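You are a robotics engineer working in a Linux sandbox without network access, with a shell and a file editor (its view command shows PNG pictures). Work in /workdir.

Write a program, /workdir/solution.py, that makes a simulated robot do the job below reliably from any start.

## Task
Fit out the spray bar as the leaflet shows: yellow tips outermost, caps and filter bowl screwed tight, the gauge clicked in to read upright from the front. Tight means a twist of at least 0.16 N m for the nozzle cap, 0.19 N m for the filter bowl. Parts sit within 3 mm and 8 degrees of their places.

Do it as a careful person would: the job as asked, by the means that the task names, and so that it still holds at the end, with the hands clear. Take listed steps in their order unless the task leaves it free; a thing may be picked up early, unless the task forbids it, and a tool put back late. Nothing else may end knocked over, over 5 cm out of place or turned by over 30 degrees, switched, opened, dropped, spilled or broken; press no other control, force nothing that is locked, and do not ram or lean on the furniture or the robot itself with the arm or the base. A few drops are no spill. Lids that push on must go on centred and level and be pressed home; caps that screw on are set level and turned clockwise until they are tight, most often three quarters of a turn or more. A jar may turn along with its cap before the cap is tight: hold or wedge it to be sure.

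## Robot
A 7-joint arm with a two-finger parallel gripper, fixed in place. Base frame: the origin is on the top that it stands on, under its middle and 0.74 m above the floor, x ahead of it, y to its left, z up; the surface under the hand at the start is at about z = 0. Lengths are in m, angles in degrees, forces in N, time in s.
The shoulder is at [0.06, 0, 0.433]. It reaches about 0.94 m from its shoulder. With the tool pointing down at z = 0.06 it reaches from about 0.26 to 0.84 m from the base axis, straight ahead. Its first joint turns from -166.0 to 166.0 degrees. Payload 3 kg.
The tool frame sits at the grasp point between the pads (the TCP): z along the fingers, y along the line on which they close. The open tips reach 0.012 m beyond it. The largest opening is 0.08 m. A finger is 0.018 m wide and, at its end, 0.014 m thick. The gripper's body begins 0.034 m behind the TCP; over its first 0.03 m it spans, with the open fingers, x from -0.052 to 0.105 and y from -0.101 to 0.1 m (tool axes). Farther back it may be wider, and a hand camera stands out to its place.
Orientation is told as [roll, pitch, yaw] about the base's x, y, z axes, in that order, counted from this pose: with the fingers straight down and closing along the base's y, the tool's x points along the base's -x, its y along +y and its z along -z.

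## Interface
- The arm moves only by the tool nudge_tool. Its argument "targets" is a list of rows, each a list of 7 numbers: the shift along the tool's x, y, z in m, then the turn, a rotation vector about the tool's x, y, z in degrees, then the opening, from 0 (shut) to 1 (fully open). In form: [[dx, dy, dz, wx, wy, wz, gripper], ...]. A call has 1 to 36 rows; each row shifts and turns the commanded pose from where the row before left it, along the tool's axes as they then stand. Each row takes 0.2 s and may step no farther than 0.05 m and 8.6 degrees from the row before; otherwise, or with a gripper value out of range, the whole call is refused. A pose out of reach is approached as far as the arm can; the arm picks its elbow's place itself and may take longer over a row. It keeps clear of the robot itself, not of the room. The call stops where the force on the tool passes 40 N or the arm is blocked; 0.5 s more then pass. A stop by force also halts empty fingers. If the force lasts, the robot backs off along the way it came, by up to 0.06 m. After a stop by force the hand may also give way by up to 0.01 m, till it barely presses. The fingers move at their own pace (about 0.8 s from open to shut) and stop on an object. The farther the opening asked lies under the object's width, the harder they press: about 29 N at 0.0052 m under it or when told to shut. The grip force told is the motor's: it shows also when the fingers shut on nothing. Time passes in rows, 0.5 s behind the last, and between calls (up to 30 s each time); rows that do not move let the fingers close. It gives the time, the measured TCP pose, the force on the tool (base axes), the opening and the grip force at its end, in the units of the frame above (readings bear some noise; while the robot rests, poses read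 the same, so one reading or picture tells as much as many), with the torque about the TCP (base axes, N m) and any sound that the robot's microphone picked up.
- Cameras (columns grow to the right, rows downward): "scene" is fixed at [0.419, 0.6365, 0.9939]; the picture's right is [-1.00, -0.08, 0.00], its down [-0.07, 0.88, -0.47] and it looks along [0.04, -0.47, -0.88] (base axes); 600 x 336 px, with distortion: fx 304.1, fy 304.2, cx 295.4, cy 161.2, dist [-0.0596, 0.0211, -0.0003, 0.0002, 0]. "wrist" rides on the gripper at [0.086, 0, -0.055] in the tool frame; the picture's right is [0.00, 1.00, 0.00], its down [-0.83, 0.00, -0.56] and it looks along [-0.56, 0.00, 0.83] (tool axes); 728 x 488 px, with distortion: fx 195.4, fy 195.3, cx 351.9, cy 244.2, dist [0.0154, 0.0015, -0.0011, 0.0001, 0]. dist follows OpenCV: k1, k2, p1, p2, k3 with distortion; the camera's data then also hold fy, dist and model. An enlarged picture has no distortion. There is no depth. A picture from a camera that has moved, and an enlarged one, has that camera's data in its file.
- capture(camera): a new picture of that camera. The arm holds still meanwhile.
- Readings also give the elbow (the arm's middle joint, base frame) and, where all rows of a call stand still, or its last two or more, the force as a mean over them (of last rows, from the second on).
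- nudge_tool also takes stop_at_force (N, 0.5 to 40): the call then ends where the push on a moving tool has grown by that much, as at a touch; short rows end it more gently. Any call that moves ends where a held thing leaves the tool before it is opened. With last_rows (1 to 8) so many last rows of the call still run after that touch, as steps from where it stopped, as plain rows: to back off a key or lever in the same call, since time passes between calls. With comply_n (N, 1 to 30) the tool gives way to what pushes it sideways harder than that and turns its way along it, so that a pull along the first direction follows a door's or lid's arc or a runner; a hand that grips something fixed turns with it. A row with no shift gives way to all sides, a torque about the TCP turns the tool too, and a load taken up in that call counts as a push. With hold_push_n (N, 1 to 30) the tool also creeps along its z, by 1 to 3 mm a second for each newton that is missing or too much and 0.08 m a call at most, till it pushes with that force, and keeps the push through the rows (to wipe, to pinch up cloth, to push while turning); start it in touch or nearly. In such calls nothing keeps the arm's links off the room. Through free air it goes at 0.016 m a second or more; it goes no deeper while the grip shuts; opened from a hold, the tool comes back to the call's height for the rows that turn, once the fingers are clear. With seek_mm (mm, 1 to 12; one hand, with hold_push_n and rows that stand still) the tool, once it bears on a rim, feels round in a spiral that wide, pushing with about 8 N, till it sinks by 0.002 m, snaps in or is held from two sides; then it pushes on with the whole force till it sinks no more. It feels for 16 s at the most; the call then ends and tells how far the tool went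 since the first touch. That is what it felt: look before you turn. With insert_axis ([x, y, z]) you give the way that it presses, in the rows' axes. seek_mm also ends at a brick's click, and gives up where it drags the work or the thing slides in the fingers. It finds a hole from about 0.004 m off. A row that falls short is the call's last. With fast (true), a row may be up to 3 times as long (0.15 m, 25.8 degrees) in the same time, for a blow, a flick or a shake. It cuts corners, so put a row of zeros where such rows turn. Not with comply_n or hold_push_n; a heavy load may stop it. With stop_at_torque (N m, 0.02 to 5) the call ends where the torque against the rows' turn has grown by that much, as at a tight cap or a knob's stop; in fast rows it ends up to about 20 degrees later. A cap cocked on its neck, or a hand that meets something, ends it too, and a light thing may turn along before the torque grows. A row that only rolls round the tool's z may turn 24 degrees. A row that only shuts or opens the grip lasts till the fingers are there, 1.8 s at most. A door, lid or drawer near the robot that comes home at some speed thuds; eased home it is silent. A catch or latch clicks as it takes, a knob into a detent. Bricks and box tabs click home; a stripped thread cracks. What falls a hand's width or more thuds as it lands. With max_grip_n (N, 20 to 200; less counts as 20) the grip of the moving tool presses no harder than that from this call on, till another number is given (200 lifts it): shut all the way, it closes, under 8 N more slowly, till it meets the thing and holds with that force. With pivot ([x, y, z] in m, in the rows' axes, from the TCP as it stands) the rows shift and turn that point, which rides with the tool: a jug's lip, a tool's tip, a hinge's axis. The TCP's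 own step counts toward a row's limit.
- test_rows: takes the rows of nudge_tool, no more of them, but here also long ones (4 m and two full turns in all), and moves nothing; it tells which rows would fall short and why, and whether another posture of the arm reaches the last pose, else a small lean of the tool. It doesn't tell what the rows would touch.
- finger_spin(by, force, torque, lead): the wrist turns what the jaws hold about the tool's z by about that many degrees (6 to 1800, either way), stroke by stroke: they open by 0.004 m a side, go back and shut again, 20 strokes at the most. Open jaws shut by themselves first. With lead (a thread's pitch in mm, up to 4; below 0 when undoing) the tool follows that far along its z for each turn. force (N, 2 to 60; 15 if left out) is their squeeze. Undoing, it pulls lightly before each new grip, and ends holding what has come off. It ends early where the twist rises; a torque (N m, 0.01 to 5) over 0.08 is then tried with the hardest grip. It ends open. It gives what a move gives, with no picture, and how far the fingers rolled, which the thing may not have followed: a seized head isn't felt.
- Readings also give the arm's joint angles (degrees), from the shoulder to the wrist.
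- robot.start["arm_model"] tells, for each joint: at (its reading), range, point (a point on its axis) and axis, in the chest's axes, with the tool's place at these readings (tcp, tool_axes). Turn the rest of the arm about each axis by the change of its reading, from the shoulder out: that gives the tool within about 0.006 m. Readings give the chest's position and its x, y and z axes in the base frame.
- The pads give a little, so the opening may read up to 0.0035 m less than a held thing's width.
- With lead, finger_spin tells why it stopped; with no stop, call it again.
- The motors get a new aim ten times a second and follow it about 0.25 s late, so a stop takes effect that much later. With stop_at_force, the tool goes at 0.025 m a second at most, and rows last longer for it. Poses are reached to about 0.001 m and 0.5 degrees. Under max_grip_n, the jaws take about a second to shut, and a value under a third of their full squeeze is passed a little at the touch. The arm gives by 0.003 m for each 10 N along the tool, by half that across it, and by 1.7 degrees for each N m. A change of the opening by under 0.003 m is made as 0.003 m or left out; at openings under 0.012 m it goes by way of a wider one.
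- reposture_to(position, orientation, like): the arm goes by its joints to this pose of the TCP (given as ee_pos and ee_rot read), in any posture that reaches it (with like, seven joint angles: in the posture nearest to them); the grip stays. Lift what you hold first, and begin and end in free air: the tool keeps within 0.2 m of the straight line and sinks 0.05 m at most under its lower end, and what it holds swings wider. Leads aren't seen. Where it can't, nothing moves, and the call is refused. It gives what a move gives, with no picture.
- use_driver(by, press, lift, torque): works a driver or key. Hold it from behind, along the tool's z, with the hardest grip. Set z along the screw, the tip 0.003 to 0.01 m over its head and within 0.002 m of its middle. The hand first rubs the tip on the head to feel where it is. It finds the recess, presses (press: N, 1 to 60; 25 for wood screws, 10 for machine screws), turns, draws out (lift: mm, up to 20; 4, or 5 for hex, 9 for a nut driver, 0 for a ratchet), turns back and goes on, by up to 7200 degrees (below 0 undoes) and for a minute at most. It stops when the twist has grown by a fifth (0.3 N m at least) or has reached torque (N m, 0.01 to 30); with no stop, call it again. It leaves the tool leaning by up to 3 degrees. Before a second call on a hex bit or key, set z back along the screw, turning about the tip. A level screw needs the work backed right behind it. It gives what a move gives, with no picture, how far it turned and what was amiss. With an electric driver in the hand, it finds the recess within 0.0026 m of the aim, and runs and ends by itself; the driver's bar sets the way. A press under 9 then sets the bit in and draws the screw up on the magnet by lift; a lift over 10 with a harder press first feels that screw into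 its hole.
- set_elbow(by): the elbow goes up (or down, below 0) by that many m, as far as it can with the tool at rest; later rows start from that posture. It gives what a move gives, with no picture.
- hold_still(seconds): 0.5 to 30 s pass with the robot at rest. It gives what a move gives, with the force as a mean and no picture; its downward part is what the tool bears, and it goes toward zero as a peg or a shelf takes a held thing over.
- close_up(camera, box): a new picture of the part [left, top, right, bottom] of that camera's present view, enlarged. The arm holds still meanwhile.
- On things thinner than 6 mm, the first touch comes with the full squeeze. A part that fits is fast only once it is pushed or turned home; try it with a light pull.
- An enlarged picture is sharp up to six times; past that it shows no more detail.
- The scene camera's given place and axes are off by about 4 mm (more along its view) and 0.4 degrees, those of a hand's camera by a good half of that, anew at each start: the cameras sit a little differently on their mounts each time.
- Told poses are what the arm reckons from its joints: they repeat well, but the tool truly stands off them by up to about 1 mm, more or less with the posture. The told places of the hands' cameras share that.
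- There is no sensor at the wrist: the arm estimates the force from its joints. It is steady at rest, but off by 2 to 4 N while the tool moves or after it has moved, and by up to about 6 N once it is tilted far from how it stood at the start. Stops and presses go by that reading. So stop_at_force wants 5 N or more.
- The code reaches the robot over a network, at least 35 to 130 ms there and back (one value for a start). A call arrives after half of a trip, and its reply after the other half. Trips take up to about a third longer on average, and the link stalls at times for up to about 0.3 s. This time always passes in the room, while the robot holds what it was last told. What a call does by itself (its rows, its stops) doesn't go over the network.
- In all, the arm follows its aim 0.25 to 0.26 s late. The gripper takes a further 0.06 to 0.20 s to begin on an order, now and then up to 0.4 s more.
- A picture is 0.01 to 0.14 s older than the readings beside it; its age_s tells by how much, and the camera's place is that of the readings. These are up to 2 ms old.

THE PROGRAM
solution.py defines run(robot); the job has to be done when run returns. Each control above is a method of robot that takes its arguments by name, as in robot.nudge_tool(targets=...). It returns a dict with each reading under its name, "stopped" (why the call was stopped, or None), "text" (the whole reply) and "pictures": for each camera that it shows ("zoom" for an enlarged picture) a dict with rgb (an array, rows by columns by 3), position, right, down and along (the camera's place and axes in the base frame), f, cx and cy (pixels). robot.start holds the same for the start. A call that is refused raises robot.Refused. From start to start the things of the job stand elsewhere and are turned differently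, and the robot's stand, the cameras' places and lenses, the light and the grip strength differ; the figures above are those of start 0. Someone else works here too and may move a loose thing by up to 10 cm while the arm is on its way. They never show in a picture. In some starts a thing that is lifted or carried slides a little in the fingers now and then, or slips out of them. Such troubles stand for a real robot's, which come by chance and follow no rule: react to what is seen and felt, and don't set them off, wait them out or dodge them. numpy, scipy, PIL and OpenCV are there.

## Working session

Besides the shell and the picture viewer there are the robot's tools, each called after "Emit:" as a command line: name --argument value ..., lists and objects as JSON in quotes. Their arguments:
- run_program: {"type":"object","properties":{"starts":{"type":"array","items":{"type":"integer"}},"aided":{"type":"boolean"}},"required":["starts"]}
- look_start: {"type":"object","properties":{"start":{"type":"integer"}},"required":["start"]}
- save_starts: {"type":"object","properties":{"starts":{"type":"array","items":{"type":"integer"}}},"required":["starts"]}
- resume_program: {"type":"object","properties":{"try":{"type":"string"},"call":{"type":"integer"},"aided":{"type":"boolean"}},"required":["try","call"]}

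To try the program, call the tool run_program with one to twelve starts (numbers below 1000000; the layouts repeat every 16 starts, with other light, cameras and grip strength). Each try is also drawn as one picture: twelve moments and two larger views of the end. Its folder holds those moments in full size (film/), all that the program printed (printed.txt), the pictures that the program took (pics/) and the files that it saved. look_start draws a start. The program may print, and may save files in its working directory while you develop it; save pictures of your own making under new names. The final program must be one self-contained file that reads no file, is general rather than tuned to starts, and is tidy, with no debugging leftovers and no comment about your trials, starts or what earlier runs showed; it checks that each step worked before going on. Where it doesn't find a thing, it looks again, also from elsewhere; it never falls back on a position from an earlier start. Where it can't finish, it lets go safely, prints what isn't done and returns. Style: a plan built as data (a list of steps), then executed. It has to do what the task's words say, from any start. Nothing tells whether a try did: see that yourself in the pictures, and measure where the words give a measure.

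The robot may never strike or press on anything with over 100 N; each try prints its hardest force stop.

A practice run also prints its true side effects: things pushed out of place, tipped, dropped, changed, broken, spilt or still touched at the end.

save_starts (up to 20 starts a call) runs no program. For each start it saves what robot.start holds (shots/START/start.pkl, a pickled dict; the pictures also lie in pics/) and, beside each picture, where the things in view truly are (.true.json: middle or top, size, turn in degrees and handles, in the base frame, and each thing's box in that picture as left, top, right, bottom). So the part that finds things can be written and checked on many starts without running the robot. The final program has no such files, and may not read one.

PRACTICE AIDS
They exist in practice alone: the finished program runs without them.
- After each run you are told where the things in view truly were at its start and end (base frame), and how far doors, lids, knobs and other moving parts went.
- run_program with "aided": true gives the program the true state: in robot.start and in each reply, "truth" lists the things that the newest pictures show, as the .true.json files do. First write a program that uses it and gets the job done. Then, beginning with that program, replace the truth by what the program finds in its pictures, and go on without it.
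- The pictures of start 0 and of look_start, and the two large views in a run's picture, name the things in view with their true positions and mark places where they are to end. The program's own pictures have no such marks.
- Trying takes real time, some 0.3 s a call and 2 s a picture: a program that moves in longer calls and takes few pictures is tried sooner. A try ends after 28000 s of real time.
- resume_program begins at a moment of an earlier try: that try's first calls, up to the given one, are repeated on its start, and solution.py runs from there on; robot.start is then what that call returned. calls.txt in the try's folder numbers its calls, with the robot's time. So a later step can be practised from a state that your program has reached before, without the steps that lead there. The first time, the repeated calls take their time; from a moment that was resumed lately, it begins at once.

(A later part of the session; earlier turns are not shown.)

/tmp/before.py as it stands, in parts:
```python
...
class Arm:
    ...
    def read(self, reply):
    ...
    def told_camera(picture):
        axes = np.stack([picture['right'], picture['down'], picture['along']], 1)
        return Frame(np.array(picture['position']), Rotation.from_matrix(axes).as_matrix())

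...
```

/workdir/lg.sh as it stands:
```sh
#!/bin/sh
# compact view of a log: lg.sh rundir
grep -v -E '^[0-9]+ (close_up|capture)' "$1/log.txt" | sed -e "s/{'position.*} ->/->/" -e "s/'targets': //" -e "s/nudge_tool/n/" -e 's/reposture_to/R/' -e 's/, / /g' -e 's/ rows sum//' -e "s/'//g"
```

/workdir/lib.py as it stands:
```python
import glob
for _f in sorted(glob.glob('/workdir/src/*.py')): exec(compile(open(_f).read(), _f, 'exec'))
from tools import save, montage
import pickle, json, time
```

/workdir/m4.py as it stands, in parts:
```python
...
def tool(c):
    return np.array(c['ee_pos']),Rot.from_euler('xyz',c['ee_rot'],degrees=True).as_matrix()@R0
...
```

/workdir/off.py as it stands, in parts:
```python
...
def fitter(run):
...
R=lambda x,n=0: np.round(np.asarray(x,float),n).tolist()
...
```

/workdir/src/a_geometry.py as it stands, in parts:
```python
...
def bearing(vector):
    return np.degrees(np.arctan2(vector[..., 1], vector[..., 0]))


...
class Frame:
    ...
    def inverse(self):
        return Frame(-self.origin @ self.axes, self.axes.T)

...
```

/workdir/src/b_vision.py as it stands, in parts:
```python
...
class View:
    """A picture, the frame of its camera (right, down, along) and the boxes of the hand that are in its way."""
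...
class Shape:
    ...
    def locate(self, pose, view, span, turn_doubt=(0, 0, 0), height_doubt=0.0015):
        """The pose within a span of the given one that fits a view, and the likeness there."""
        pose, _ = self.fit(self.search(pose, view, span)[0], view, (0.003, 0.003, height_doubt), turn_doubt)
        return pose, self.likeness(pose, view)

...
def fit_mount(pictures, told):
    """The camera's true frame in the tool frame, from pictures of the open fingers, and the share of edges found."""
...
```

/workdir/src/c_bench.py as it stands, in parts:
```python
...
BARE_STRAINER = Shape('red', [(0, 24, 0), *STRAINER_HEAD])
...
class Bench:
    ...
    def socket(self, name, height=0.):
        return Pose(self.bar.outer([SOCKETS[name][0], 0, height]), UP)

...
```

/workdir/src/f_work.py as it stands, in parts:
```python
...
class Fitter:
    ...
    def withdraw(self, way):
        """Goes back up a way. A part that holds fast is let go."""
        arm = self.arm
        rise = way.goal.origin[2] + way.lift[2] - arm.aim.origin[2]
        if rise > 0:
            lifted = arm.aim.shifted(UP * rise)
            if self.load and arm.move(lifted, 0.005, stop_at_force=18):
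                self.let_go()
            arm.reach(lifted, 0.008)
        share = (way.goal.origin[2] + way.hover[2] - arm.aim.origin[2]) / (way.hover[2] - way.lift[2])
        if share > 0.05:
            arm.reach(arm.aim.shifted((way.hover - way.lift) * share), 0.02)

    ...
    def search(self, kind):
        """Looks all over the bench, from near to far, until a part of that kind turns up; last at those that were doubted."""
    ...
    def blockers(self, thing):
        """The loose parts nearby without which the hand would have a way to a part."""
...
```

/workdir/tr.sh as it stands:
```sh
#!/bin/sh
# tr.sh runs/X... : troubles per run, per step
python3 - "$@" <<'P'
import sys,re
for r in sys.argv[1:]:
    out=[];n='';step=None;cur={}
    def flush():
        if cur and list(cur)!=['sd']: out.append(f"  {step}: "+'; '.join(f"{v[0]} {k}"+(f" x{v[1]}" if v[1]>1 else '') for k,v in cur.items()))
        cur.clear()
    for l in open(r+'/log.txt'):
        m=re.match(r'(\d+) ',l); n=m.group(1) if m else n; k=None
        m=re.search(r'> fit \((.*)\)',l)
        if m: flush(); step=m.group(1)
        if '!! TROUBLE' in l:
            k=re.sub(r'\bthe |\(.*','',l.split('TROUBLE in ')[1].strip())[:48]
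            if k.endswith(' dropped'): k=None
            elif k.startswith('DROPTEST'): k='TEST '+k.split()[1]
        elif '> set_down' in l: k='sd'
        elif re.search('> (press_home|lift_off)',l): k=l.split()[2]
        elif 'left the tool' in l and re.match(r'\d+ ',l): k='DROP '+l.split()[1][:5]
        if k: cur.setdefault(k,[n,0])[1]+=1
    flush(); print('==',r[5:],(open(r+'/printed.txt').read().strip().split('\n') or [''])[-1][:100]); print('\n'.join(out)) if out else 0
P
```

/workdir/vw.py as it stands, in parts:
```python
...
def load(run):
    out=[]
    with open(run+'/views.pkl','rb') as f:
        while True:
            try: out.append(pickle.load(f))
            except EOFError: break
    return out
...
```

Emit:
run_program --starts '[248,247,249]' --aided true

```text
start 248: the program ran to its end; ended at 348 s after 344 calls; force stops 0; side effects: none; picture: runs/058_start248/film.png
truly, at the start (base frame, m): nozzle strainer middle [0.634, 0.177, 0.022], turned 95.0 degrees; nozzle seal middle [0.758, 0.427, 0.017], turned -135.0 degrees; yellow spray tip middle [0.413, -0.088, 0.011], turned -103.0 degrees; nozzle strainer middle [0.599, 0.124, 0.022], turned 38.0 degrees; nozzle seal middle [0.726, 0.395, 0.017], turned -135.0 degrees; blue spray tip middle [0.168, -0.051, 0.011], turned -155.0 degrees; nozzle strainer middle [0.461, 0.418, 0.022], turned 85.0 degrees; nozzle seal middle [0.694, 0.363, 0.017], turned -135.0 degrees; blue spray tip middle [0.307, -0.035, 0.011], turned -101.0 degrees; nozzle strainer middle [0.865, 0.172, 0.022], turned -86.0 degrees; nozzle seal middle [0.662, 0.331, 0.017], turned -135.0 degrees; yellow spray tip middle [0.216, -0.192, 0.011], turned -142.0 degrees; filter element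 middle [0.399, 0.132, 0.028], turned 81.0 degrees; nozzle cap middle [0.239, 0.002, 0.014], turned -121.0 degrees; nozzle cap middle [0.265, -0.113, 0.014], turned 129.0 degrees; nozzle cap middle [0.362, -0.155, 0.014], turned 17.0 degrees
truly, at the end (base frame, m): nozzle strainer middle [0.493, 0.14, 0.072], turned 97.0 degrees; nozzle seal middle [0.758, 0.427, 0.017], turned -135.0 degrees; yellow spray tip middle [0.413, -0.088, 0.011], turned -103.0 degrees; nozzle strainer middle [0.539, 0.186, 0.072], turned 127.0 degrees; nozzle seal middle [0.447, 0.094, 0.084], turned -135.0 degrees; blue spray tip middle [0.168, -0.051, 0.011], turned -155.0 degrees; nozzle strainer middle [0.447, 0.094, 0.072], turned 44.0 degrees; nozzle seal middle [0.493, 0.141, 0.084], turned -117.0 degrees; blue spray tip middle [0.307, -0.035, 0.011], turned -101.0 degrees; nozzle strainer middle [0.865, 0.172, 0.022], turned -86.0 degrees; nozzle seal middle [0.539, 0.186, 0.084], turned -124.0 degrees; yellow spray tip middle [0.216, -0.192, 0.011], turned -142.0 degrees; filter element middle [0.399, 0.132, 0.028], turned 81.0 degrees; nozzle cap middle [0.239, 0.002, 0.014], turned -121.0 degrees; nozzle cap middle [0.265, -0.113, 0.014], turned 129.0 degrees; nozzle cap middle [0.362, -0.155, 0.014], turned 17.0 degrees

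start 247: the program ran to its end; ended at 307 s after 287 calls; force stops 0; side effects: none; picture: runs/058_start247/film.png
truly, at the start (base frame, m): nozzle strainer middle [0.282, 0.757, 0.022], turned 68.0 degrees; nozzle seal middle [0.284, 0.687, 0.017], turned -90.0 degrees; yellow spray tip middle [0.171, 0.033, 0.011], turned -118.0 degrees; nozzle strainer middle [0.224, 0.543, 0.022], turned -135.0 degrees; nozzle seal middle [0.284, 0.642, 0.017], turned -90.0 degrees; blue spray tip middle [0.192, -0.175, 0.011], turned -81.0 degrees; nozzle strainer middle [0.092, 0.506, 0.022], turned 153.0 degrees; nozzle seal middle [0.284, 0.597, 0.017], turned -90.0 degrees; blue spray tip middle [0.282, 0.05, 0.011], turned -71.0 degrees; nozzle strainer middle [0.198, 0.251, 0.022], turned -19.0 degrees; nozzle seal middle [0.284, 0.553, 0.017], turned -90.0 degrees; yellow spray tip middle [0.28, 0.0, 0.011], turned -76.0 degrees; filter element middle [0.396, 0.284, 0.028], turned 153.0 degrees; nozzle cap middle [0.336, 0.036, 0.014], turned -115.0 degrees; nozzle cap middle [0.315, -0.055, 0.014], turned -88.0 degrees; nozzle cap middle [0.46, 0.05, 0.014], turned -89.0 degrees
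truly, at the end (base frame, m): nozzle strainer middle [0.282, 0.757, 0.022], turned 68.0 degrees; nozzle seal middle [0.284, 0.687, 0.017], turned -90.0 degrees; yellow spray tip middle [0.171, 0.033, 0.011], turned -118.0 degrees; nozzle strainer middle [0.299, 0.298, 0.072], turned -155.0 degrees; nozzle seal middle [0.3, 0.233, 0.084], turned -93.0 degrees; blue spray tip middle [0.192, -0.175, 0.011], turned -81.0 degrees; nozzle strainer middle [0.3, 0.233, 0.072], turned 97.0 degrees; nozzle seal middle [0.299, 0.298, 0.084], turned -80.0 degrees; blue spray tip middle [0.282, 0.05, 0.011], turned -71.0 degrees; nozzle strainer middle [0.3, 0.363, 0.072], turned 1.0 degrees; nozzle seal middle [0.3, 0.363, 0.084], turned -79.0 degrees; yellow spray tip middle [0.28, 0.0, 0.011], turned -76.0 degrees; filter element middle [0.396, 0.284, 0.028], turned 153.0 degrees; nozzle cap middle [0.336, 0.036, 0.014], turned -115.0 degrees; nozzle cap middle [0.315, -0.055, 0.014], turned -88.0 degrees; nozzle cap middle [0.46, 0.05, 0.014], turned -89.0 degrees

start 249: the program ran to its end; ended at 331 s after 319 calls; force stops 0; side effects: none; picture: runs/058_start249/film.png
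truly, at the start (base frame, m): nozzle strainer middle [0.562, 0.015, 0.022], turned -172.0 degrees; nozzle seal middle [0.687, 0.286, 0.017], turned -135.0 degrees; yellow spray tip middle [0.145, -0.215, 0.011], turned -107.0 degrees; nozzle strainer middle [0.496, 0.184, 0.022], turned -135.0 degrees; nozzle seal middle [0.655, 0.254, 0.017], turned -135.0 degrees; blue spray tip middle [0.054, -0.31, 0.011], turned -116.0 degrees; nozzle strainer middle [0.392, 0.255, 0.022], turned 125.0 degrees; nozzle seal middle [0.623, 0.222, 0.017], turned -135.0 degrees; blue spray tip middle [0.219, -0.161, 0.011], turned -128.0 degrees; nozzle strainer middle [0.46, -0.102, 0.022], turned 36.0 degrees; nozzle seal middle [0.591, 0.19, 0.017], turned -135.0 degrees; yellow spray tip middle [0.083, -0.177, 0.011], turned -139.0 degrees; filter element middle [0.731, 0.378, 0.028], turned -35.0 degrees; nozzle cap middle [0.149, -0.141, 0.014], turned -107.0 degrees; nozzle cap middle [0.173, -0.297, 0.014], turned -156.0 degrees; nozzle cap middle [0.331, -0.297, 0.014], turned -145.0 degrees
truly, at the end (base frame, m): nozzle strainer middle [0.469, 0.044, 0.072], turned -122.0 degrees; nozzle seal middle [0.687, 0.286, 0.017], turned -135.0 degrees; yellow spray tip middle [0.145, -0.215, 0.011], turned -107.0 degrees; nozzle strainer middle [0.377, -0.047, 0.072], turned -176.0 degrees; nozzle seal middle [0.377, -0.047, 0.084], turned -154.0 degrees; blue spray tip middle [0.054, -0.31, 0.011], turned -116.0 degrees; nozzle strainer middle [0.392, 0.255, 0.022], turned 125.0 degrees; nozzle seal middle [0.422, -0.001, 0.084], turned -143.0 degrees; blue spray tip middle [0.219, -0.161, 0.011], turned -128.0 degrees; nozzle strainer middle [0.422, -0.001, 0.072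], turned 46.0 degrees; nozzle seal middle [0.469, 0.045, 0.084], turned -135.0 degrees; yellow spray tip middle [0.083, -0.177, 0.011], turned -139.0 degrees; filter element middle [0.731, 0.378, 0.028], turned -35.0 degrees; nozzle cap middle [0.149, -0.141, 0.014], turned -107.0 degrees; nozzle cap middle [0.173, -0.297, 0.014], turned -156.0 degrees; nozzle cap middle [0.331, -0.297, 0.014], turned -145.0 degrees
```

```bash
cd /workdir && ./tr.sh runs/058_*; cat sh.sh; ./sh.sh runs/058_start248 | awk '/> fit \(seal/{f=1} /> fit \(strainer/{f=0} f' | sed -e 's/ q\[[^]]*\]//' -e 's/stop_at_force/sf/' | grep -v "notice\|reposture" | cut -c1-215 | head -110
```

```text
== 058_start247 
== 058_start248 
== 058_start249 
#!/bin/sh
# sh.sh run [from-pattern] : notes and nudges, short
./lg.sh "$1" | grep -v identify | awk -v p="${2:-.}" '$0~p{f=1} f' | grep -v -E '^[0-9]+ R' | sed -e 's/stopped in row.*/STOP/' -e 's/ T \[[^]]*\]//' -e 's/{mean force[^]]*\]//' -e 's/0\.0 0\.0 0\.0\]/]/' | cut -c1-210
  # > fit (seal port 1)
  # > search (seal)
  # choose (seal port 1) -> (sealP[659.5 333.2 13.8] Way(at [659.5 333.2 23.8] h10 l-0 hov[0.0 0.0 58.0] c0.05)) 5.4s
  # > take (sealP[659.5 333.2 13.8] Way(at [659.5 333.2 23.8] h10 l-0 hov[0.0 0.0 58.0] c0.05))
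169 n {1 [0.0 0.0 0.0 ] g 32.0} -> 149.3 [0.5435 0.1872 0.1272] [0.0 0.1 20.2] F [0.0 -0.8 -1.2] gap 0.0315 0.0   } 
  # locate SdarkP[659.5 333.2 13.8]->(P[661.7 331.1 12.7] 1) TRUE seal d[0.3 -0.1 2.3] tilt 0 yaw -135.0
177 n {1 [-1.8 -2.4 1.1 ] g 32.0} -> 155.9 [0.6612 0.331 0.0806] [0.0 -0.1 10.1] F [-0.2 0.6 -0.4] gap 0.0315 0.1    
178 n {5 [0.0 0.0 48.2 ] g 32.0 sf: 10} -> 158.3 [0.6621 0.3312 0.0332] [0.0 -0.1 10.1] F [-1.4 -0.6 1.2] gap 0.0315 0.0    
179 n {3 [0.0 0.0 10.0 ] g 32.0 sf: 10} -> 159.5 [0.6616 0.3311 0.0224] [-0.1 0.0 10.1] F [-1.1 -0.3 0.2] gap 0.0315 0.0    
  # locate SdarkP[661.7 331.1 12.7]->(P[662.1 330.7 13.2] 0.962) TRUE seal d[-0.1 0.3 1.8] tilt 0 yaw -135.0
182 n {1 [0.0 0.0 0.0 ] g 19.5} -> 161.6 [0.6617 0.3312 0.0227] [0.0 -0.1 10.1] F [-1.0 -0.2 0.1] gap 0.0207 3.5   } 
183 n {3 [0.0 0.0 -11.1 ] g 19.5 sf: 18} -> 162.7 [0.6616 0.3309 0.0348] [0.0 -0.1 10.1] F [-1.6 0.6 -1.4] gap 0.0207 4.4    
184 n {1 [0.0 0.0 0.0 ] g 19.5} -> 163.5 [0.6616 0.3308 0.0345] [0.0 -0.1 10.1] F [-1.5 0.9 -1.5] gap 0.0207 4.1   } 
185 n {3 [0.0 0.0 -48.2 ] g 19.5} -> 164.6 [0.6616 0.3311 0.0822] [0.0 -0.1 10.1] F [-0.6 -0.1 -0.8] gap 0.0207 4.0    
  # measure_load like 0.95 d[0.2 -0.5 -0.1] P[0.2 -0.0 7.3]ax[0.002 0.0 -1.0] lean -0.1 tilt 0.2 TRUE seal d[0.5 -0.3 1.1] tilt 6 yaw -134.0
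  # way_to_socket (port 1) -> Way(at [537.5 188.2 89.3] h20 l-0 hov[5.0 2.0 27.0] c0.01) 
  # > put (port 1 Way(at [537.5 188.2 89.3] h20 l-0 hov[5.0 2.0 27.0] c0.01))
  # measure_load like 1.00 d[0.1 -0.1 0.1] P[0.2 0.0 7.3]ax[0.002 0.0 -1.0] lean -0.1 tilt 0.3 TRUE seal d[0.3 0.3 1.1] tilt 6 yaw -124.0
  # locate SredP[537.3 188.1 50.0]->(P[538.5 185.0 49.3] 1) TRUE strainer d[0.5 1.0 1.2] tilt 0 yaw 128.0
194 n {2 [5.0 -3.4 12.0 -] g 19.5} -> 172.2 [0.5388 0.1849 0.104] [0.0 0.3 20.0] F [-1.7 0.5 0.0] gap 0.0207 4.0    
195 n {3 [-0.0 -0.0 8.0 ] g 19.5 sf: 7.0} -> 173.3 [0.5389 0.1851 0.0963] [0.0 0.3 20.0] F [-1.6 -1.2 1.3] gap 0.0207 3.7    
196 n {9 [-0.0 -0.0 10.1 ] g 19.5 sf: 7.0} -> 175.7 [0.5391 0.185 0.0889] [0.0 0.2 20.0] F [-2.9 0.2 6.9] gap 0.0203 18.0    
  # push_down (F[538.7 185.0 89.3] h20.0 7) -> -0.000381 
197 n {1 [0.0 0.0 0.0 ] g 32.0} -> 177.2 [0.5389 0.185 0.0889] [0.0 0.3 20.0] F [-1.4 0.6 -0.6] gap 0.0325 0.1   } 
198 n {2 [0.1 0.0 -15.4 ] g 32.0} -> 178.2 [0.5389 0.1851 0.101] [0.0 0.3 20.0] F [-0.3 -1.8 -2.3] gap 0.0325 0.1    
199 n {1 [-0.1 -0.2 -3.3 -0.0 -0.1 -0.0] g 32.0} -> 178.9 [0.5387 0.1846 0.1053] [0.0 0.3 20.0] F [1.0 -0.6 -0.4] gap 0.0325 0.0    
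200 n {1 [-5.0 -0.0 -12.0 ] g 32.0} -> 179.7 [0.5432 0.1869 0.1168] [0.0 0.2 20.0] F [-0.4 0.1 -1.9] gap 0.0325 0.1    
  # locate SdarkP[538.5 185.0 82.0]->(P[538.5 184.7 81.1]ax[-0.013 -0.005 1.0] 1) TRUE seal d[0.5 1.3 -2.6] tilt 0 yaw -124.0
  # > fit (seal port 2)
  # > search (seal)
  # choose (seal port 2) -> (sealP[691.3 365.0 13.9] Way(at [691.3 365.0 23.9] h10 l-0 hov[0.0 0.0 58.0] c0.05)) 5.8s
  # > take (sealP[691.3 365.0 13.9] Way(at [691.3 365.0 23.9] h10 l-0 hov[0.0 0.0 58.0] c0.05))
240 n {1 [0.0 0.0 0.0 ] g 32.0} -> 227.2 [0.4966 0.1403 0.1272] [0.3 0.1 19.9] F [-1.2 -0.5 -2.1] gap 0.0317 0.0   } 
  # locate SdarkP[691.3 365.0 13.9]->(P[693.2 363.1 12.7] 1) TRUE seal d[0.8 -0.1 2.3] tilt 0 yaw -135.0
249 n {1 [-1.5 -2.2 1.2 ] g 32.0} -> 235.3 [0.6934 0.3637 0.0808] [0.0 0.0 10.2] F [-0.4 0.7 -1.1] gap 0.0317 0.0    
250 n {5 [0.0 0.0 48.1 ] g 32.0 sf: 10} -> 237.8 [0.6928 0.3633 0.0327] [0.0 0.0 10.2] F [0.0 0.2 -0.7] gap 0.0317 0.1    
251 n {3 [0.0 0.0 10.0 ] g 32.0 sf: 10} -> 238.9 [0.6931 0.3632 0.0236] [0.0 0.0 10.2] F [-0.4 0.7 0.5] gap 0.0317 0.0    
  # locate SdarkP[693.2 363.1 12.7]->(P[693.6 363.0 13.2] 0.969) TRUE seal d[0.4 -0.0 1.8] tilt 0 yaw -135.0
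254 n {1 [0.0 0.0 0.0 ] g 19.5} -> 241.7 [0.6931 0.3631 0.0233] [0.0 0.0 10.2] F [-0.6 0.7 0.3] gap 0.0207 3.6   } 
255 n {3 [0.0 0.0 -11.2 ] g 19.5 sf: 18} -> 242.9 [0.6931 0.3628 0.0343] [0.0 0.0 10.2] F [0.9 -0.4 -1.9] gap 0.0207 3.9    
256 n {1 [0.0 0.0 0.0 ] g 19.5} -> 243.6 [0.6931 0.3628 0.0342] [0.0 0.0 10.2] F [0.5 -0.5 -1.6] gap 0.0207 3.6   } 
257 n {3 [0.0 0.0 -48.1 ] g 19.5} -> 244.8 [0.6927 0.3629 0.0813] [0.0 0.1 10.2] F [-0.5 0.1 -2.0] gap 0.0207 3.7    
  # measure_load like 0.99 d[-0.1 -0.3 -0.2] P[-0.6 -0.0 10.1]ax[-0.0 -0.0 -1.0] lean 0.0 tilt 0.0 TRUE seal d[0.5 -0.1 2.6] tilt 0 yaw -135.0
  # way_to_socket (port 2) -> Way(at [490.9 141.9 92.1] h20 l0 hov[5.0 2.0 27.0] c0.01) 
  # > put (port 2 Way(at [490.9 141.9 92.1] h20 l0 hov[5.0 2.0 27.0] c0.01))
  # measure_load like 1.00 d[-0.1 -0.2 -0.2] P[-0.6 0.0 10.1]ax[-0.0 -0.0 -1.0] lean 0.0 tilt 0.2 TRUE seal d[-0.5 0.3 1.2] tilt 0 yaw -125.0
  # locate SredP[491.4 142.1 50.0]->(P[492.9 138.9 49.5] 1) TRUE strainer d[0.1 1.1 1.0] tilt 0 yaw 95.0
266 n {2 [4.7 -3.5 12.0 -] g 19.5} -> 252.8 [0.4918 0.1384 0.1069] [-0.2 0.0 20.1] F [-0.2 0.4 0.0] gap 0.0207 4.1    
267 n {3 [0.0 0.0 8.0 ] g 19.5 sf: 7.0} -> 254.0 [0.4928 0.1388 0.0991] [-0.2 -0.1 20.1] F [-0.9 1.0 -0.7] gap 0.0207 3.5    
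268 n {9 [0.0 0.0 10.1 ] g 19.5 sf: 7.0} -> 256.5 [0.4931 0.1389 0.093] [-0.2 -0.1 20.2] F [-0.1 0.1 0.3] gap 0.0207 3.3 STOP
269 n {4 [0.0 0.0 4.0 -0.2 0.1 0.2] g 19.5 sf: 7.0} -> 257.8 [0.4929 0.1387 0.093] [-0.1 -0.1 20.2] F [0.4 0.5 0.0] gap 0.0207 3.9 STOP
  # push_down (F[492.4 138.7 92.1] h20.0 7) -> 0.000903 
270 n {1 [0.0 0.0 0.0 ] g 32.0} -> 258.8 [0.4929 0.1387 0.0929] [-0.1 -0.1 20.2] F [1.0 0.6 -1.3] gap 0.0317 0.0   } 
271 n {2 [-0.0 -0.0 -14.1 ] g 32.0} -> 259.9 [0.4924 0.1387 0.1066] [0.0 -0.1 20.2] F [-1.4 0.0 -1.8] gap 0.0317 0.0    
272 n {1 [-5.0 -0.0 -12.0 ] g 32.0} -> 260.6 [0.4966 0.1404 0.1187] [0.0 -0.1 20.2] F [-0.8 0.3 -1.5] gap 0.0317 0.1    
  # locate SdarkP[492.9 138.9 82.0]->(P[492.1 139.4 81.8]ax[-0.006 -0.028 1.0] 1) TRUE seal d[0.9 1.8 -3.3] tilt 0 yaw -117.0
  # > fit (seal port 3)
  # > search (seal)
  # choose (seal port 3) -> (sealP[726.6 394.6 13.3] Way(at [726.1 394.5 24.7] h10 l10 hov[0.0 0.0 59.0] c0.15)) 5.2s
  # > take (sealP[726.6 394.6 13.3] Way(at [726.1 394.5 24.7] h10 l10 hov[0.0 0.0 59.0] c0.15))
309 n {1 [0.0 0.0 0.0 ] g 32.0} -> 310.1 [0.4518 0.0934 0.1268] [0.3 -0.3 9.9] F [-1.0 -0.3 -2.3] gap 0.0317 0.1   } 
  # locate SdarkP[726.6 394.6 13.3]->(P[725.1 394.7 12.7] 1) TRUE seal d[0.9 0.3 2.3] tilt 0 yaw -135.0
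318 n {1 [1.6 0.3 0.4 ] g 32.0} -> 318.7 [0.7249 0.3952 0.0829] [-0.1 -10.0 9.9] F [-0.3 -0.9 0.6] gap 0.0317 0.0    
319 n {5 [8.5 0.0 47.9 ] g 32.0 sf: 10} -> 321.2 [0.7243 0.3951 0.0335] [-0.1 -9.9 9.9] F [1.3 0.4 -0.2] gap 0.0317 0.0    
320 n {3 [1.7 0.0 9.8 ] g 32.0 sf: 10} -> 322.5 [0.7245 0.3948 0.0233] [-0.1 -9.9 9.9] F [-0.9 0.3 -0.8] gap 0.0317 0.0    
  # locate SdarkP[725.1 394.7 12.7]->(P[725.2 394.8 13.1] 0.89) TRUE seal d[0.8 0.2 1.9] tilt 0 yaw -135.0
323 n {1 [0.0 0.0 0.0 ] g 19.5} -> 325.3 [0.7241 0.395 0.0238] [-0.1 -9.9 9.9] F [-0.9 -0.1 -1.0] gap 0.0207 3.2   } 
324 n {3 [-1.8 0.0 -10.5 ] g 19.5 sf: 18} -> 326.4 [0.724 0.3948 0.035] [-0.1 -10.0 9.9] F [-0.5 0.1 -1.5] gap 0.0207 3.7    
325 n {1 [0.0 0.0 0.0 ] g 19.5} -> 327.2 [0.7239 0.3947 0.0346] [-0.1 -9.9 9.9] F [-1.2 0.5 -1.5] gap 0.0207 3.6   } 
326 n {3 [-8.5 0.0 -47.9 ] g 19.5} -> 328.3 [0.7243 0.3947 0.0829] [-0.1 -9.9 9.9] F [-0.1 0.3 -0.9] gap 0.0207 3.9    
  # measure_load like 0.99 d[0.2 -0.2 0.0] P[1.0 -0.0 9.9]ax[-0.164 0.0 -0.986] lean 9.4 tilt 0.5 TRUE seal d[0.7 0.1 1.7] tilt 2 yaw -135.0
  # way_to_socket (port 3) -> Way(at [445.0 95.9 92.0] h10 l9 hov[0.0 0.0 27.0] c0.02) 
  # > put (port 3 Way(at [445.0 95.9 92.0] h10 l9 hov[0.0 0.0 27.0] c0.02))
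  # measure_load like 0.99 d[-0.0 -0.4 0.3] P[1.0 -0.0 9.9]ax[-0.164 0.0 -0.986] lean 9.4 tilt 0.1 TRUE seal d[-0.2 1.1 1.0] tilt 2 yaw -135.0
  # locate SredP[445.6 96.0 50.0]->(P[447.0 92.4 49.2] 1) TRUE strainer d[0.0 1.6 1.3] tilt 0 yaw 44.0
335 n {2 [1.2 -3.8 12.0 ] g 19.5} -> 337.5 [0.4464 0.0918 0.107] [0.0 -9.4 10.0] F [-0.3 1.5 -0.2] gap 0.0207 4.0    
336 n {3 [1.3 0.0 7.9 ] g 19.5 sf: 7.0} -> 338.7 [0.4468 0.0925 0.0987] [0.0 -9.5 10.0] F [-0.9 -0.5 0.1] gap 0.0207 3.6    
337 n {9 [1.7 0.0 10.0 ] g 19.5 sf: 7.0} -> 341.0 [0.4468 0.0922 0.0904] [-0.1 -9.5 10.0] F [0.1 -0.6 1.9] gap 0.0207 3.6    
  # push_down (F[446.3 92.3 92.0] h10.0 7) -> -0.00155 
338 n {1 [0.0 0.0 0.0 ] g 32.0} -> 342.0 [0.4468 0.0923 0.0892] [-0.1 -9.5 10.0] F [0.1 -0.5 -0.7] gap 0.0317 0.1   } 
339 n {3 [-2.7 -0.0 -16.3 ] g 32.0} -> 343.1 [0.4468 0.0925 0.1055] [0.0 -9.5 10.0] F [-1.0 -0.1 -2.4] gap 0.0317 0.0    
340 n {1 [-0.2 -0.3 -1.4 0.1 -0.0 -0.0] g 32.0} -> 343.9 [0.4469 0.0925 0.1065] [0.0 -9.5 10.0] F [-0.7 -0.5 -2.5] gap 0.0317 0.1    
341 n {1 [-2.0 -0.0 -11.8 ] g 32.0} -> 344.6 [0.4465 0.0923 0.1188] [0.0 -9.5 9.9] F [-0.7 0.4 -1.4] gap 0.0317 0.1    
  # locate SdarkP[447.0 92.4 82.0]->(P[446.5 92.3 81.0]ax[-0.003 0.011 1.0] 1) TRUE seal d[0.5 1.7 -2.5] tilt 0 yaw -135.0
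  # > retire ()
```

```bash
cd /workdir && for s in 248 247 249; do grep -E "align_bar|sight_sockets|# survey" runs/058_start$s/log.txt | sed -e 's/.*mount/mount/' | cut -c1-420; grep "locate Sdark.*TRUE none\|locate SdarkP\[[0-9. -]* 73.5\]" runs/058_start$s/log.txt | cut -c1-150; done; grep -h "align_bar" runs/04[67]_*/log.txt runs/049*/log.txt | cut -c1-50 | head -40
```

```text
  # sight_sockets () -> ((neck [0.589, 0.241, 0.06]) (port 1 [0.537, 0.188, 0.073]) (port 2 [0.491, 0.142, 0.073])) 
  # sight_sockets () -> ((coupler [0.352, 0.003, 0.066]) (port 1 [0.538, 0.187, 0.073]) (port 2 [0.492, 0.142, 0.073]) (port 3 [0.446, 0.096, 0.073]) (port 4 [0.4, 0.05, 0.073])) 
  # sight_sockets () -> ((coupler [0.355, 0.003, 0.065])) 
  # align_bar F[589.9, 240.9, 0.0] h225.1[('neck', [0.6, -0.5, 0.8]), ('port 1', [0.1, -0.1, -0.0]), ('port 2', [0.0, -0.3, -0.1]), ('coupler', [-0.4, -0.9, 0.6]), ('port 1', [0.3, 0.9, -0.1]), ('port 2', [0.1, 0.5, -0.1]), ('port 3', [-0.1, 0.2, -0.1]), ('port 4', [-0.2, -0.2, -0.0]), ('coupler', [-2.6, 0.9, 0.3])]
mount [84.33, 1.16, -55.11]
  # locate SdarkP[537.3, 188.1, 73.5]->(P[538.3, 185.0, 73.2] 1) TRUE none
  # locate SdarkP[491.4, 142.1, 73.5]->(P[492.7, 139.0, 73.3] 1) TRUE none
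  # locate SdarkP[445.6, 96.0, 73.5]->(P[446.4, 93.1, 73.3] 1) TRUE none
  # sight_sockets () -> ((neck [0.301, 0.437, 0.059]) (port 1 [0.301, 0.363, 0.074])) 
  # sight_sockets () -> ((coupler [0.3, 0.101, 0.065]) (port 1 [0.3, 0.363, 0.074]) (port 2 [0.3, 0.298, 0.073]) (port 3 [0.3, 0.233, 0.073]) (port 4 [0.3, 0.168, 0.074])) 
  # sight_sockets () -> ((coupler [0.301, 0.1, 0.065])) 
  # align_bar F[300.5, 437.4, 0.0] h270.0[('neck', [0.6, 0.0, -0.1]), ('port 1', [-0.3, 0.1, 0.0]), ('coupler', [-0.3, -0.1, 0.5]), ('port 1', [0.1, -0.1, 0.0]), ('port 2', [0.0, -0.1, -0.0]), ('port 3', [-0.0, -0.0, -0.0]), ('port 4', [-0.2, 0.0, 0.0]), ('coupler', [0.7, 0.1, 0.4])]
mount [84.85, 0.52, -53.57]
  # locate SdarkP[300.5, 362.9, 73.5]->(P[300.3, 362.6, 73.6] 1) TRUE none
  # locate SdarkP[300.4, 297.9, 73.5]->(P[300.0, 297.5, 73.6] 1) TRUE none
  # locate SdarkP[300.4, 232.9, 73.5]->(P[299.9, 232.5, 73.6] 1) TRUE none
  # sight_sockets () -> ((neck [0.521, 0.097, 0.059]) (port 1 [0.469, 0.045, 0.073])) 
  # sight_sockets () -> ((neck [0.521, 0.097, 0.059]) (coupler [0.283, -0.141, 0.065]) (port 1 [0.469, 0.044, 0.073]) (port 2 [0.423, -0.001, 0.073]) (port 3 [0.377, -0.047, 0.073]) (port 4 [0.331, -0.093, 0.074])) 
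  # sight_sockets () -> ((coupler [0.282, -0.142, 0.065])) 
  # align_bar F[521.2, 97.3, 0.0] h225.0[('neck', [0.6, -0.0, -0.1]), ('port 1', [0.1, -0.1, -0.1]), ('neck', [0.6, -0.0, -0.1]), ('coupler', [-0.3, -0.1, 0.5]), ('port 1', [0.0, 0.0, -0.1]), ('port 2', [-0.1, 0.1, -0.1]), ('port 3', [-0.1, 0.1, -0.1]), ('port 4', [-0.2, 0.1, 0.0]), ('coupler', [1.6, -0.0, 0.3])]
mount [86.13, -1.3, -55.46]
  # locate SdarkP[468.6, 44.5, 73.5]->(P[468.4, 44.9, 73.6] 1) TRUE none
  # locate SdarkP[422.7, -1.4, 73.5]->(P[422.7, -1.0, 73.6] 1) TRUE none
  # locate SdarkP[376.7, -47.4, 73.5]->(P[376.6, -47.0, 73.5] 1) TRUE none
  # align_bar F[520.9, 97.3, 0.0] h225.0[('neck', 
  # align_bar F[521.3, 96.9, 0.0] h224.9[('neck', 
  # align_bar F[587.5, -300.6, 0.0] h180.0[('neck'
  # align_bar F[557.3, 133.7, 0.0] h225.2[('neck',
  # align_bar F[521.3, 96.5, 0.0] h225.0[('neck', 
  # align_bar F[538.1, -300.5, 0.0] h180.0[('neck'
  # align_bar F[299.8, 437.4, 0.0] h270.1[('neck',
  # align_bar F[537.3, -299.5, 0.0] h180.0[('neck'
  # align_bar F[301.8, 237.5, 0.0] h269.9[('neck',
  # align_bar F[521.5, 97.1, 0.0] h225.0[('neck', 
  # align_bar F[521.5, 97.6, 0.0] h225.1[('neck', 
  # align_bar F[300.6, 437.3, 0.0] h270.0[('neck',
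  # align_bar F[591.7, 239.2, 0.0] h225.1[('neck',
  # align_bar F[522.3, 97.1, 0.0] h225.0[('neck', 
  # align_bar F[587.4, -298.3, 0.0] h180.1[('neck'
  # align_bar F[556.0, 133.0, 0.0] h225.0[('neck',
  # align_bar F[521.0, 96.0, 0.0] h224.9[('neck', 
  # align_bar F[557.0, 133.5, 0.0] h225.2[('neck',
  # align_bar F[521.8, 96.0, 0.0] h224.9[('neck', 
  # align_bar F[591.4, 168.3, 0.0] h225.1[('neck',
```

```bash
cd /workdir; cat vw.py; grep -l "fit_mount" t*.py | xargs ls -la
```

```text
"""viewer: vw.py rundir call [call ...] -> v/a.png ; list: vw.py rundir"""
import sys, pickle, numpy as np, cv2
from lib import *
def load(run):
    out=[]
    with open(run+'/views.pkl','rb') as f:
        while True:
            try: out.append(pickle.load(f))
            except EOFError: break
    return out
def mkview(d):
    pic=dict(d['pic']); pic['rgb']=cv2.imdecode(pic.pop('jpg'),cv2.IMREAD_COLOR)
    tool=Frame(**d['tool'])
    v=View(pic,Frame(**d['camera']),[Box(tool@b.frame,b.low,b.high) for b in finger_boxes(d['gap'])+HAND_BODY[:1]]); v.tool=tool; v.rgb=pic['rgb']; v.call=d['call']; v.name=d['name']; v.gap=d['gap']
    return v
def views_of(run):
    return {d['call']:d for d in load(run) if 'pic' in d}
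def draw(v,pairs,img=None,scale=1):
    img=v.rgb.copy() if img is None else img
    for shape,pose,col in pairs:
        p=shape.contour(pose,v)[0]
        for x,y in v.project(p): cv2.circle(img,(int(round(x*16)),int(round(y*16))),14,col,-1,cv2.LINE_AA,4)
    return img
def sheet(imgs,cols=3,size=(546,366),out='v/a.png'):
    imgs=[cv2.resize(i,size,interpolation=cv2.INTER_AREA) for i in imgs]
    cols=min(cols,len(imgs))
    while len(imgs)%cols: imgs.append(np.zeros_like(imgs[0]))
    cv2.imwrite(out,np.vstack([np.hstack(imgs[k:k+cols]) for k in range(0,len(imgs),cols)])[...,::-1])
if __name__=='__main__':
    D=load(sys.argv[1]); args=[a for a in sys.argv[2:] if not a.startswith('-')]
    if not args:
        print(' '.join(f"{d['call']}:{d['name'][:9]}" for d in D if 'pic' in d and d['name']!='find_new')); sys.exit()
    imgs=[]
    for c in map(int,args):
        d=min((d for d in D if 'pic' in d),key=lambda d:abs(d['call']-c)); v=mkview(d)
        fits=[f for f in D if f.get('fit')==d['call']]
        img=v.rgb.copy()
        if '-g' in sys.argv: img=(255*(img/255.)**.55).astype(np.uint8)
        if fits and '-n' not in sys.argv:
            f=max(fits,key=lambda f:f['q']); img=draw(v,[(Shape(*f['shape']),Pose(**f['pose']),(255,0,255))],img)
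        cv2.putText(img,f"{d['call']} {d['name']}"+(f" q{max(f['q'] for f in fits):.2f}" if fits else ''),(5,22),0,.75,(255,255,255),2)
        imgs.append(img)
    sheet(imgs,*((2,(728,488)) if len(imgs)<=4 and '-s' not in sys.argv else (3,(485,325))))
-rw-r--r-- 1 agent agent 1495 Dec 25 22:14 t5.py
```

```bash
cd /workdir && cat runs/057_start248/pics/000_wrist.json; echo; ls runs/057_start248/pics | head -24 | tr '\n' ' '; echo; cat runs/057_start248/pics/204_zoom.json; head -30 runs/057_start248/calls.txt | tr '\n' ';'; grep -m3 -n "" runs/058_start248/log.txt | cut -c1-200
```

```text
{"position": [0.428, 0.1933, 0.4067], "right": [0.0054, 1.0, 0.0044], "down": [0.8306, -0.007, 0.5569], "along": [0.5569, 0.0007, -0.8306], "f": 195.4, "cx": 351.9, "cy": 244.2, "fy": 195.3, "dist": [0.0154, 0.0015, -0.0011, 0.0001, 0], "model": "radial", "age_s": 0.108}
000_scene.json 000_scene.png 000_wrist.json 000_wrist.png 004_zoom.json 004_zoom.png 007_wrist.json 007_wrist.png 010_zoom.json 010_zoom.png 012_wrist.json 012_wrist.png 016_zoom.json 016_zoom.png 018_wrist.json 018_wrist.png 023_wrist.json 023_wrist.png 025_zoom.json 025_zoom.png 027_zoom.json 027_zoom.png 030_zoom.json 030_zoom.png 
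{"position": [0.4613, 0.1606, 0.1711], "right": [-0.3394, 0.9407, -0.0003], "down": [0.7773, 0.2806, 0.5631], "along": [0.5298, 0.1909, -0.8264], "f": 903.5, "cx": 370.3, "cy": 176.3, "age_s": 0.084}1 0.8 s nudge_tool;2 3.8 s reposture_to;3 4.9 s hold_still;4 4.9 s close_up;5 6.0 s hold_still;6 6.0 s capture;7 8.5 s reposture_to;8 9.5 s hold_still;9 9.6 s close_up;10 10.6 s hold_still;11 10.7 s capture;12 13.1 s reposture_to;13 14.1 s hold_still;14 14.2 s close_up;15 15.2 s hold_still;16 15.3 s capture;17 22.4 s reposture_to;18 23.2 s nudge_tool;19 24.2 s hold_still;20 24.2 s capture;21 25.4 s hold_still;22 25.4 s close_up;23 26.9 s hold_still;24 26.9 s close_up;25 28.4 s hold_still;26 28.5 s close_up;27 30.0 s hold_still;28 30.1 s close_up;29 31.5 s hold_still;30 31.6 s close_up;1:1 nudge_tool {'targets': '1 rows sum [0.0, 0.0, 0.0, 0.0, 0.0, 0.0] g 80.0'} -> 1.3 [0.5128, 0.1929, 0.3518] [0.2, 0.3, -0.3] F [-0.2, -0.1, 0.1] T [0.01, 0.0, -0.01] gap 0.08 0.0   {'mean force': [
2:2 reposture_to {'position': [0.24, -0.312, 0.36], 'orientation': [0.0, 15.0, -60.0], 'like': [-60.005, -18.587, 0.0, 147.337, 0.0, 66.241, -0.011]} -> 4.3 [0.2401, -0.3117, 0.3601] [0.1, 14.9, -60.1
3:4 close_up
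```

```bash
cd /workdir && cat > t57.py <<'EOF'
from off import *
from PIL import Image
f=fitter('runs/058_start248'); arm=f.arm
def pic(n,run='runs/057_start248'):
    p=glob.glob(f'{run}/pics/{n:03d}_*.png')[0]; d=json.load(open(p[:-3]+'json')); d['rgb']=np.array(Image.open(p).convert('RGB')); return d
mount,q=fit_mount([pic(n) for n in (4,10,16)],arm.told_mount); print('told',R(arm.told_mount.origin*1e3,2),'mount',R(mount.origin*1e3,2),R(Rotation.from_matrix(arm.told_mount.axes.T@mount.axes).as_rotvec(degrees=True),2),q)
arm.mount=mount; arm.gap=.0207
def view(n):
    p=pic(n); tool=arm.told_camera(p)@arm.told_mount.inverse(); v=View(p,tool@mount,arm.blockers(tool)); v.tool=tool; return v
exp=f.bench.socket('port 1',.05)
for n in (204,335,444):
    v=view(n); pose,like=BARE_STRAINER.locate(exp,v,.003,(0,0,0),.0005); p2,l2=BARE_STRAINER.locate(exp,v,.006,(0,0,0),.0005)
    print(n,'tool',R(v.tool.origin*1e3,1),'h',R(bearing(v.tool.axes[:,1])-90),R(pose.foot*1e3,1),round(like,2),'off',R(np.linalg.norm(pose.foot-exp.foot)*1e3,1),R(p2.foot*1e3,1),round(l2,2))
EOF
python t57.py
```

```text
told [85.09, 0.15, -54.46] mount [84.32, 1.15, -55.11] [-0.07, -0.14, -0.29] 0.9444444444444444
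204 tool [541.5, 189.3, 116.8] h 20.0 [538.6, 184.7, 49.3] 1.0 off 3.7 [538.6, 184.7, 49.3] 1.0
335 tool [539.0, 193.2, 117.7] h 80.0 [540.3, 184.4, 49.3] 1.0 off 4.8 [540.3, 184.4, 49.4] 1.0
444 tool [536.4, 193.9, 124.8] h -250.0 [540.1, 185.1, 49.7] 1.0 off 4.1 [540.1, 185.1, 49.7] 1.0
```

```bash
cd /workdir && cat > t58.py <<'EOF'
import re,glob,numpy as np
from collections import defaultdict
res=defaultdict(list); per={}
for f in sorted(glob.glob('runs/0[345]*/log.txt')):
    L=open(f).read().split('\n'); kind=None; input_=False
    for i,l in enumerate(L):
        m=re.search(r'> fit \((.*) (port \d|neck|coupler)\)',l)
        if m: kind=m.group(1)
        if '> put' in l: input_=True
        if input_ and '# locate' in l:
            input_=False
            m=re.search(r'P\[([^\]]*)\]->\(P\[([^\]]*)\]\S* ([\d.]+)\)',l)
            if not m: continue
            a,b=(np.array(eval(x)) for x in m.groups()[:2]); lk=float(m.group(3))
            if int(f[5:8])<40: continue
            res[kind].append((np.hypot(*(b-a)[:2]),lk,f[5:-8]))
for k,v in res.items():
    d=np.array([x[0] for x in v]); lk=np.array([x[1] for x in v])
    print(k,len(v),'off pct50/90/99/max',np.percentile(d,[50,90,99,100]).round(1),'like pct1/10/50',np.percentile(lk,[0,1,10,50]).round(2), sorted(v)[-3:])
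EOF
python t58.py | sed 's/np.float64//g' | cut -c1-330
```

```text
strainer 203 off pct50/90/99/max [ 0.7  2.6  9.2 11.3] like pct1/10/50 [0.   0.   0.85 1.  ] [((9.340770846134703), 0.602, '045_start118'), ((11.04536101718728), 0.298, '045_start117'), ((11.307077429645545), 0.223, '045_start117')]
seal 177 off pct50/90/99/max [0.7 1.5 3.4 3.9] like pct1/10/50 [1. 1. 1. 1.] [((3.324154027718943), 1.0, '058_start248'), ((3.534119409414448), 1.0, '058_start248'), ((3.86264158316558), 1.0, '058_start248')]
blue tip 76 off pct50/90/99/max [0.9 1.6 3.5 3.9] like pct1/10/50 [0.34 0.54 0.78 0.89] [((1.931320791582803), 0.897, '052_start218'), ((3.4132096331752133), 0.922, '045_start119'), ((3.935733730830885), 0.788, '046_start123')]
yellow tip 84 off pct50/90/99/max [1.  1.8 3.7 3.7] like pct1/10/50 [0.17 0.55 0.75 0.88] [((2.91547594742264), 0.908, '049_start124'), ((3.6674241641784247), 0.856, '045_start125'), ((3.671511950137209), 0.883, '045_start125')]
cap 139 off pct50/90/99/max [0.7 1.3 1.8 3. ] like pct1/10/50 [0.2  0.79 0.82 0.85] [((1.8027756377320072), 0.865, '052_start218'), ((1.8248287590894696), 0.865, '052_start218'), ((2.9966648127543403), 0.198, '046_start118')]
filter element 40 off pct50/90/99/max [0.6 1.4 4.3 4.7] like pct1/10/50 [0.07 0.08 0.92 1.  ] [((3.337663853655682), 0.0741, '046_start122'), ((3.7536648758247004), 0.0988, '046_start121'), ((4.666904755831189), 0.79, '045_start120')]
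filter bowl 38 off pct50/90/99/max [0.6 1.1 1.7 1.7] like pct1/10/50 [0.96 0.97 1.   1.  ] [((1.2806248474865414), 1.0, '047_start130'), ((1.5524174696260258), 1.0, '043_start109'), ((1.7464249196572819), 0.963, '052_start218')]
gauge 38 off pct50/90/99/max [0.7 1.3 1.8 1.8] like pct1/10/50 [0.2  0.32 0.65 0.93] [((1.6492422502470876), 0.968, '046_start123'), ((1.697056274847718), 0.822, '052_start218'), ((1.8439088914586115), 0.666, '045_start117')]
```

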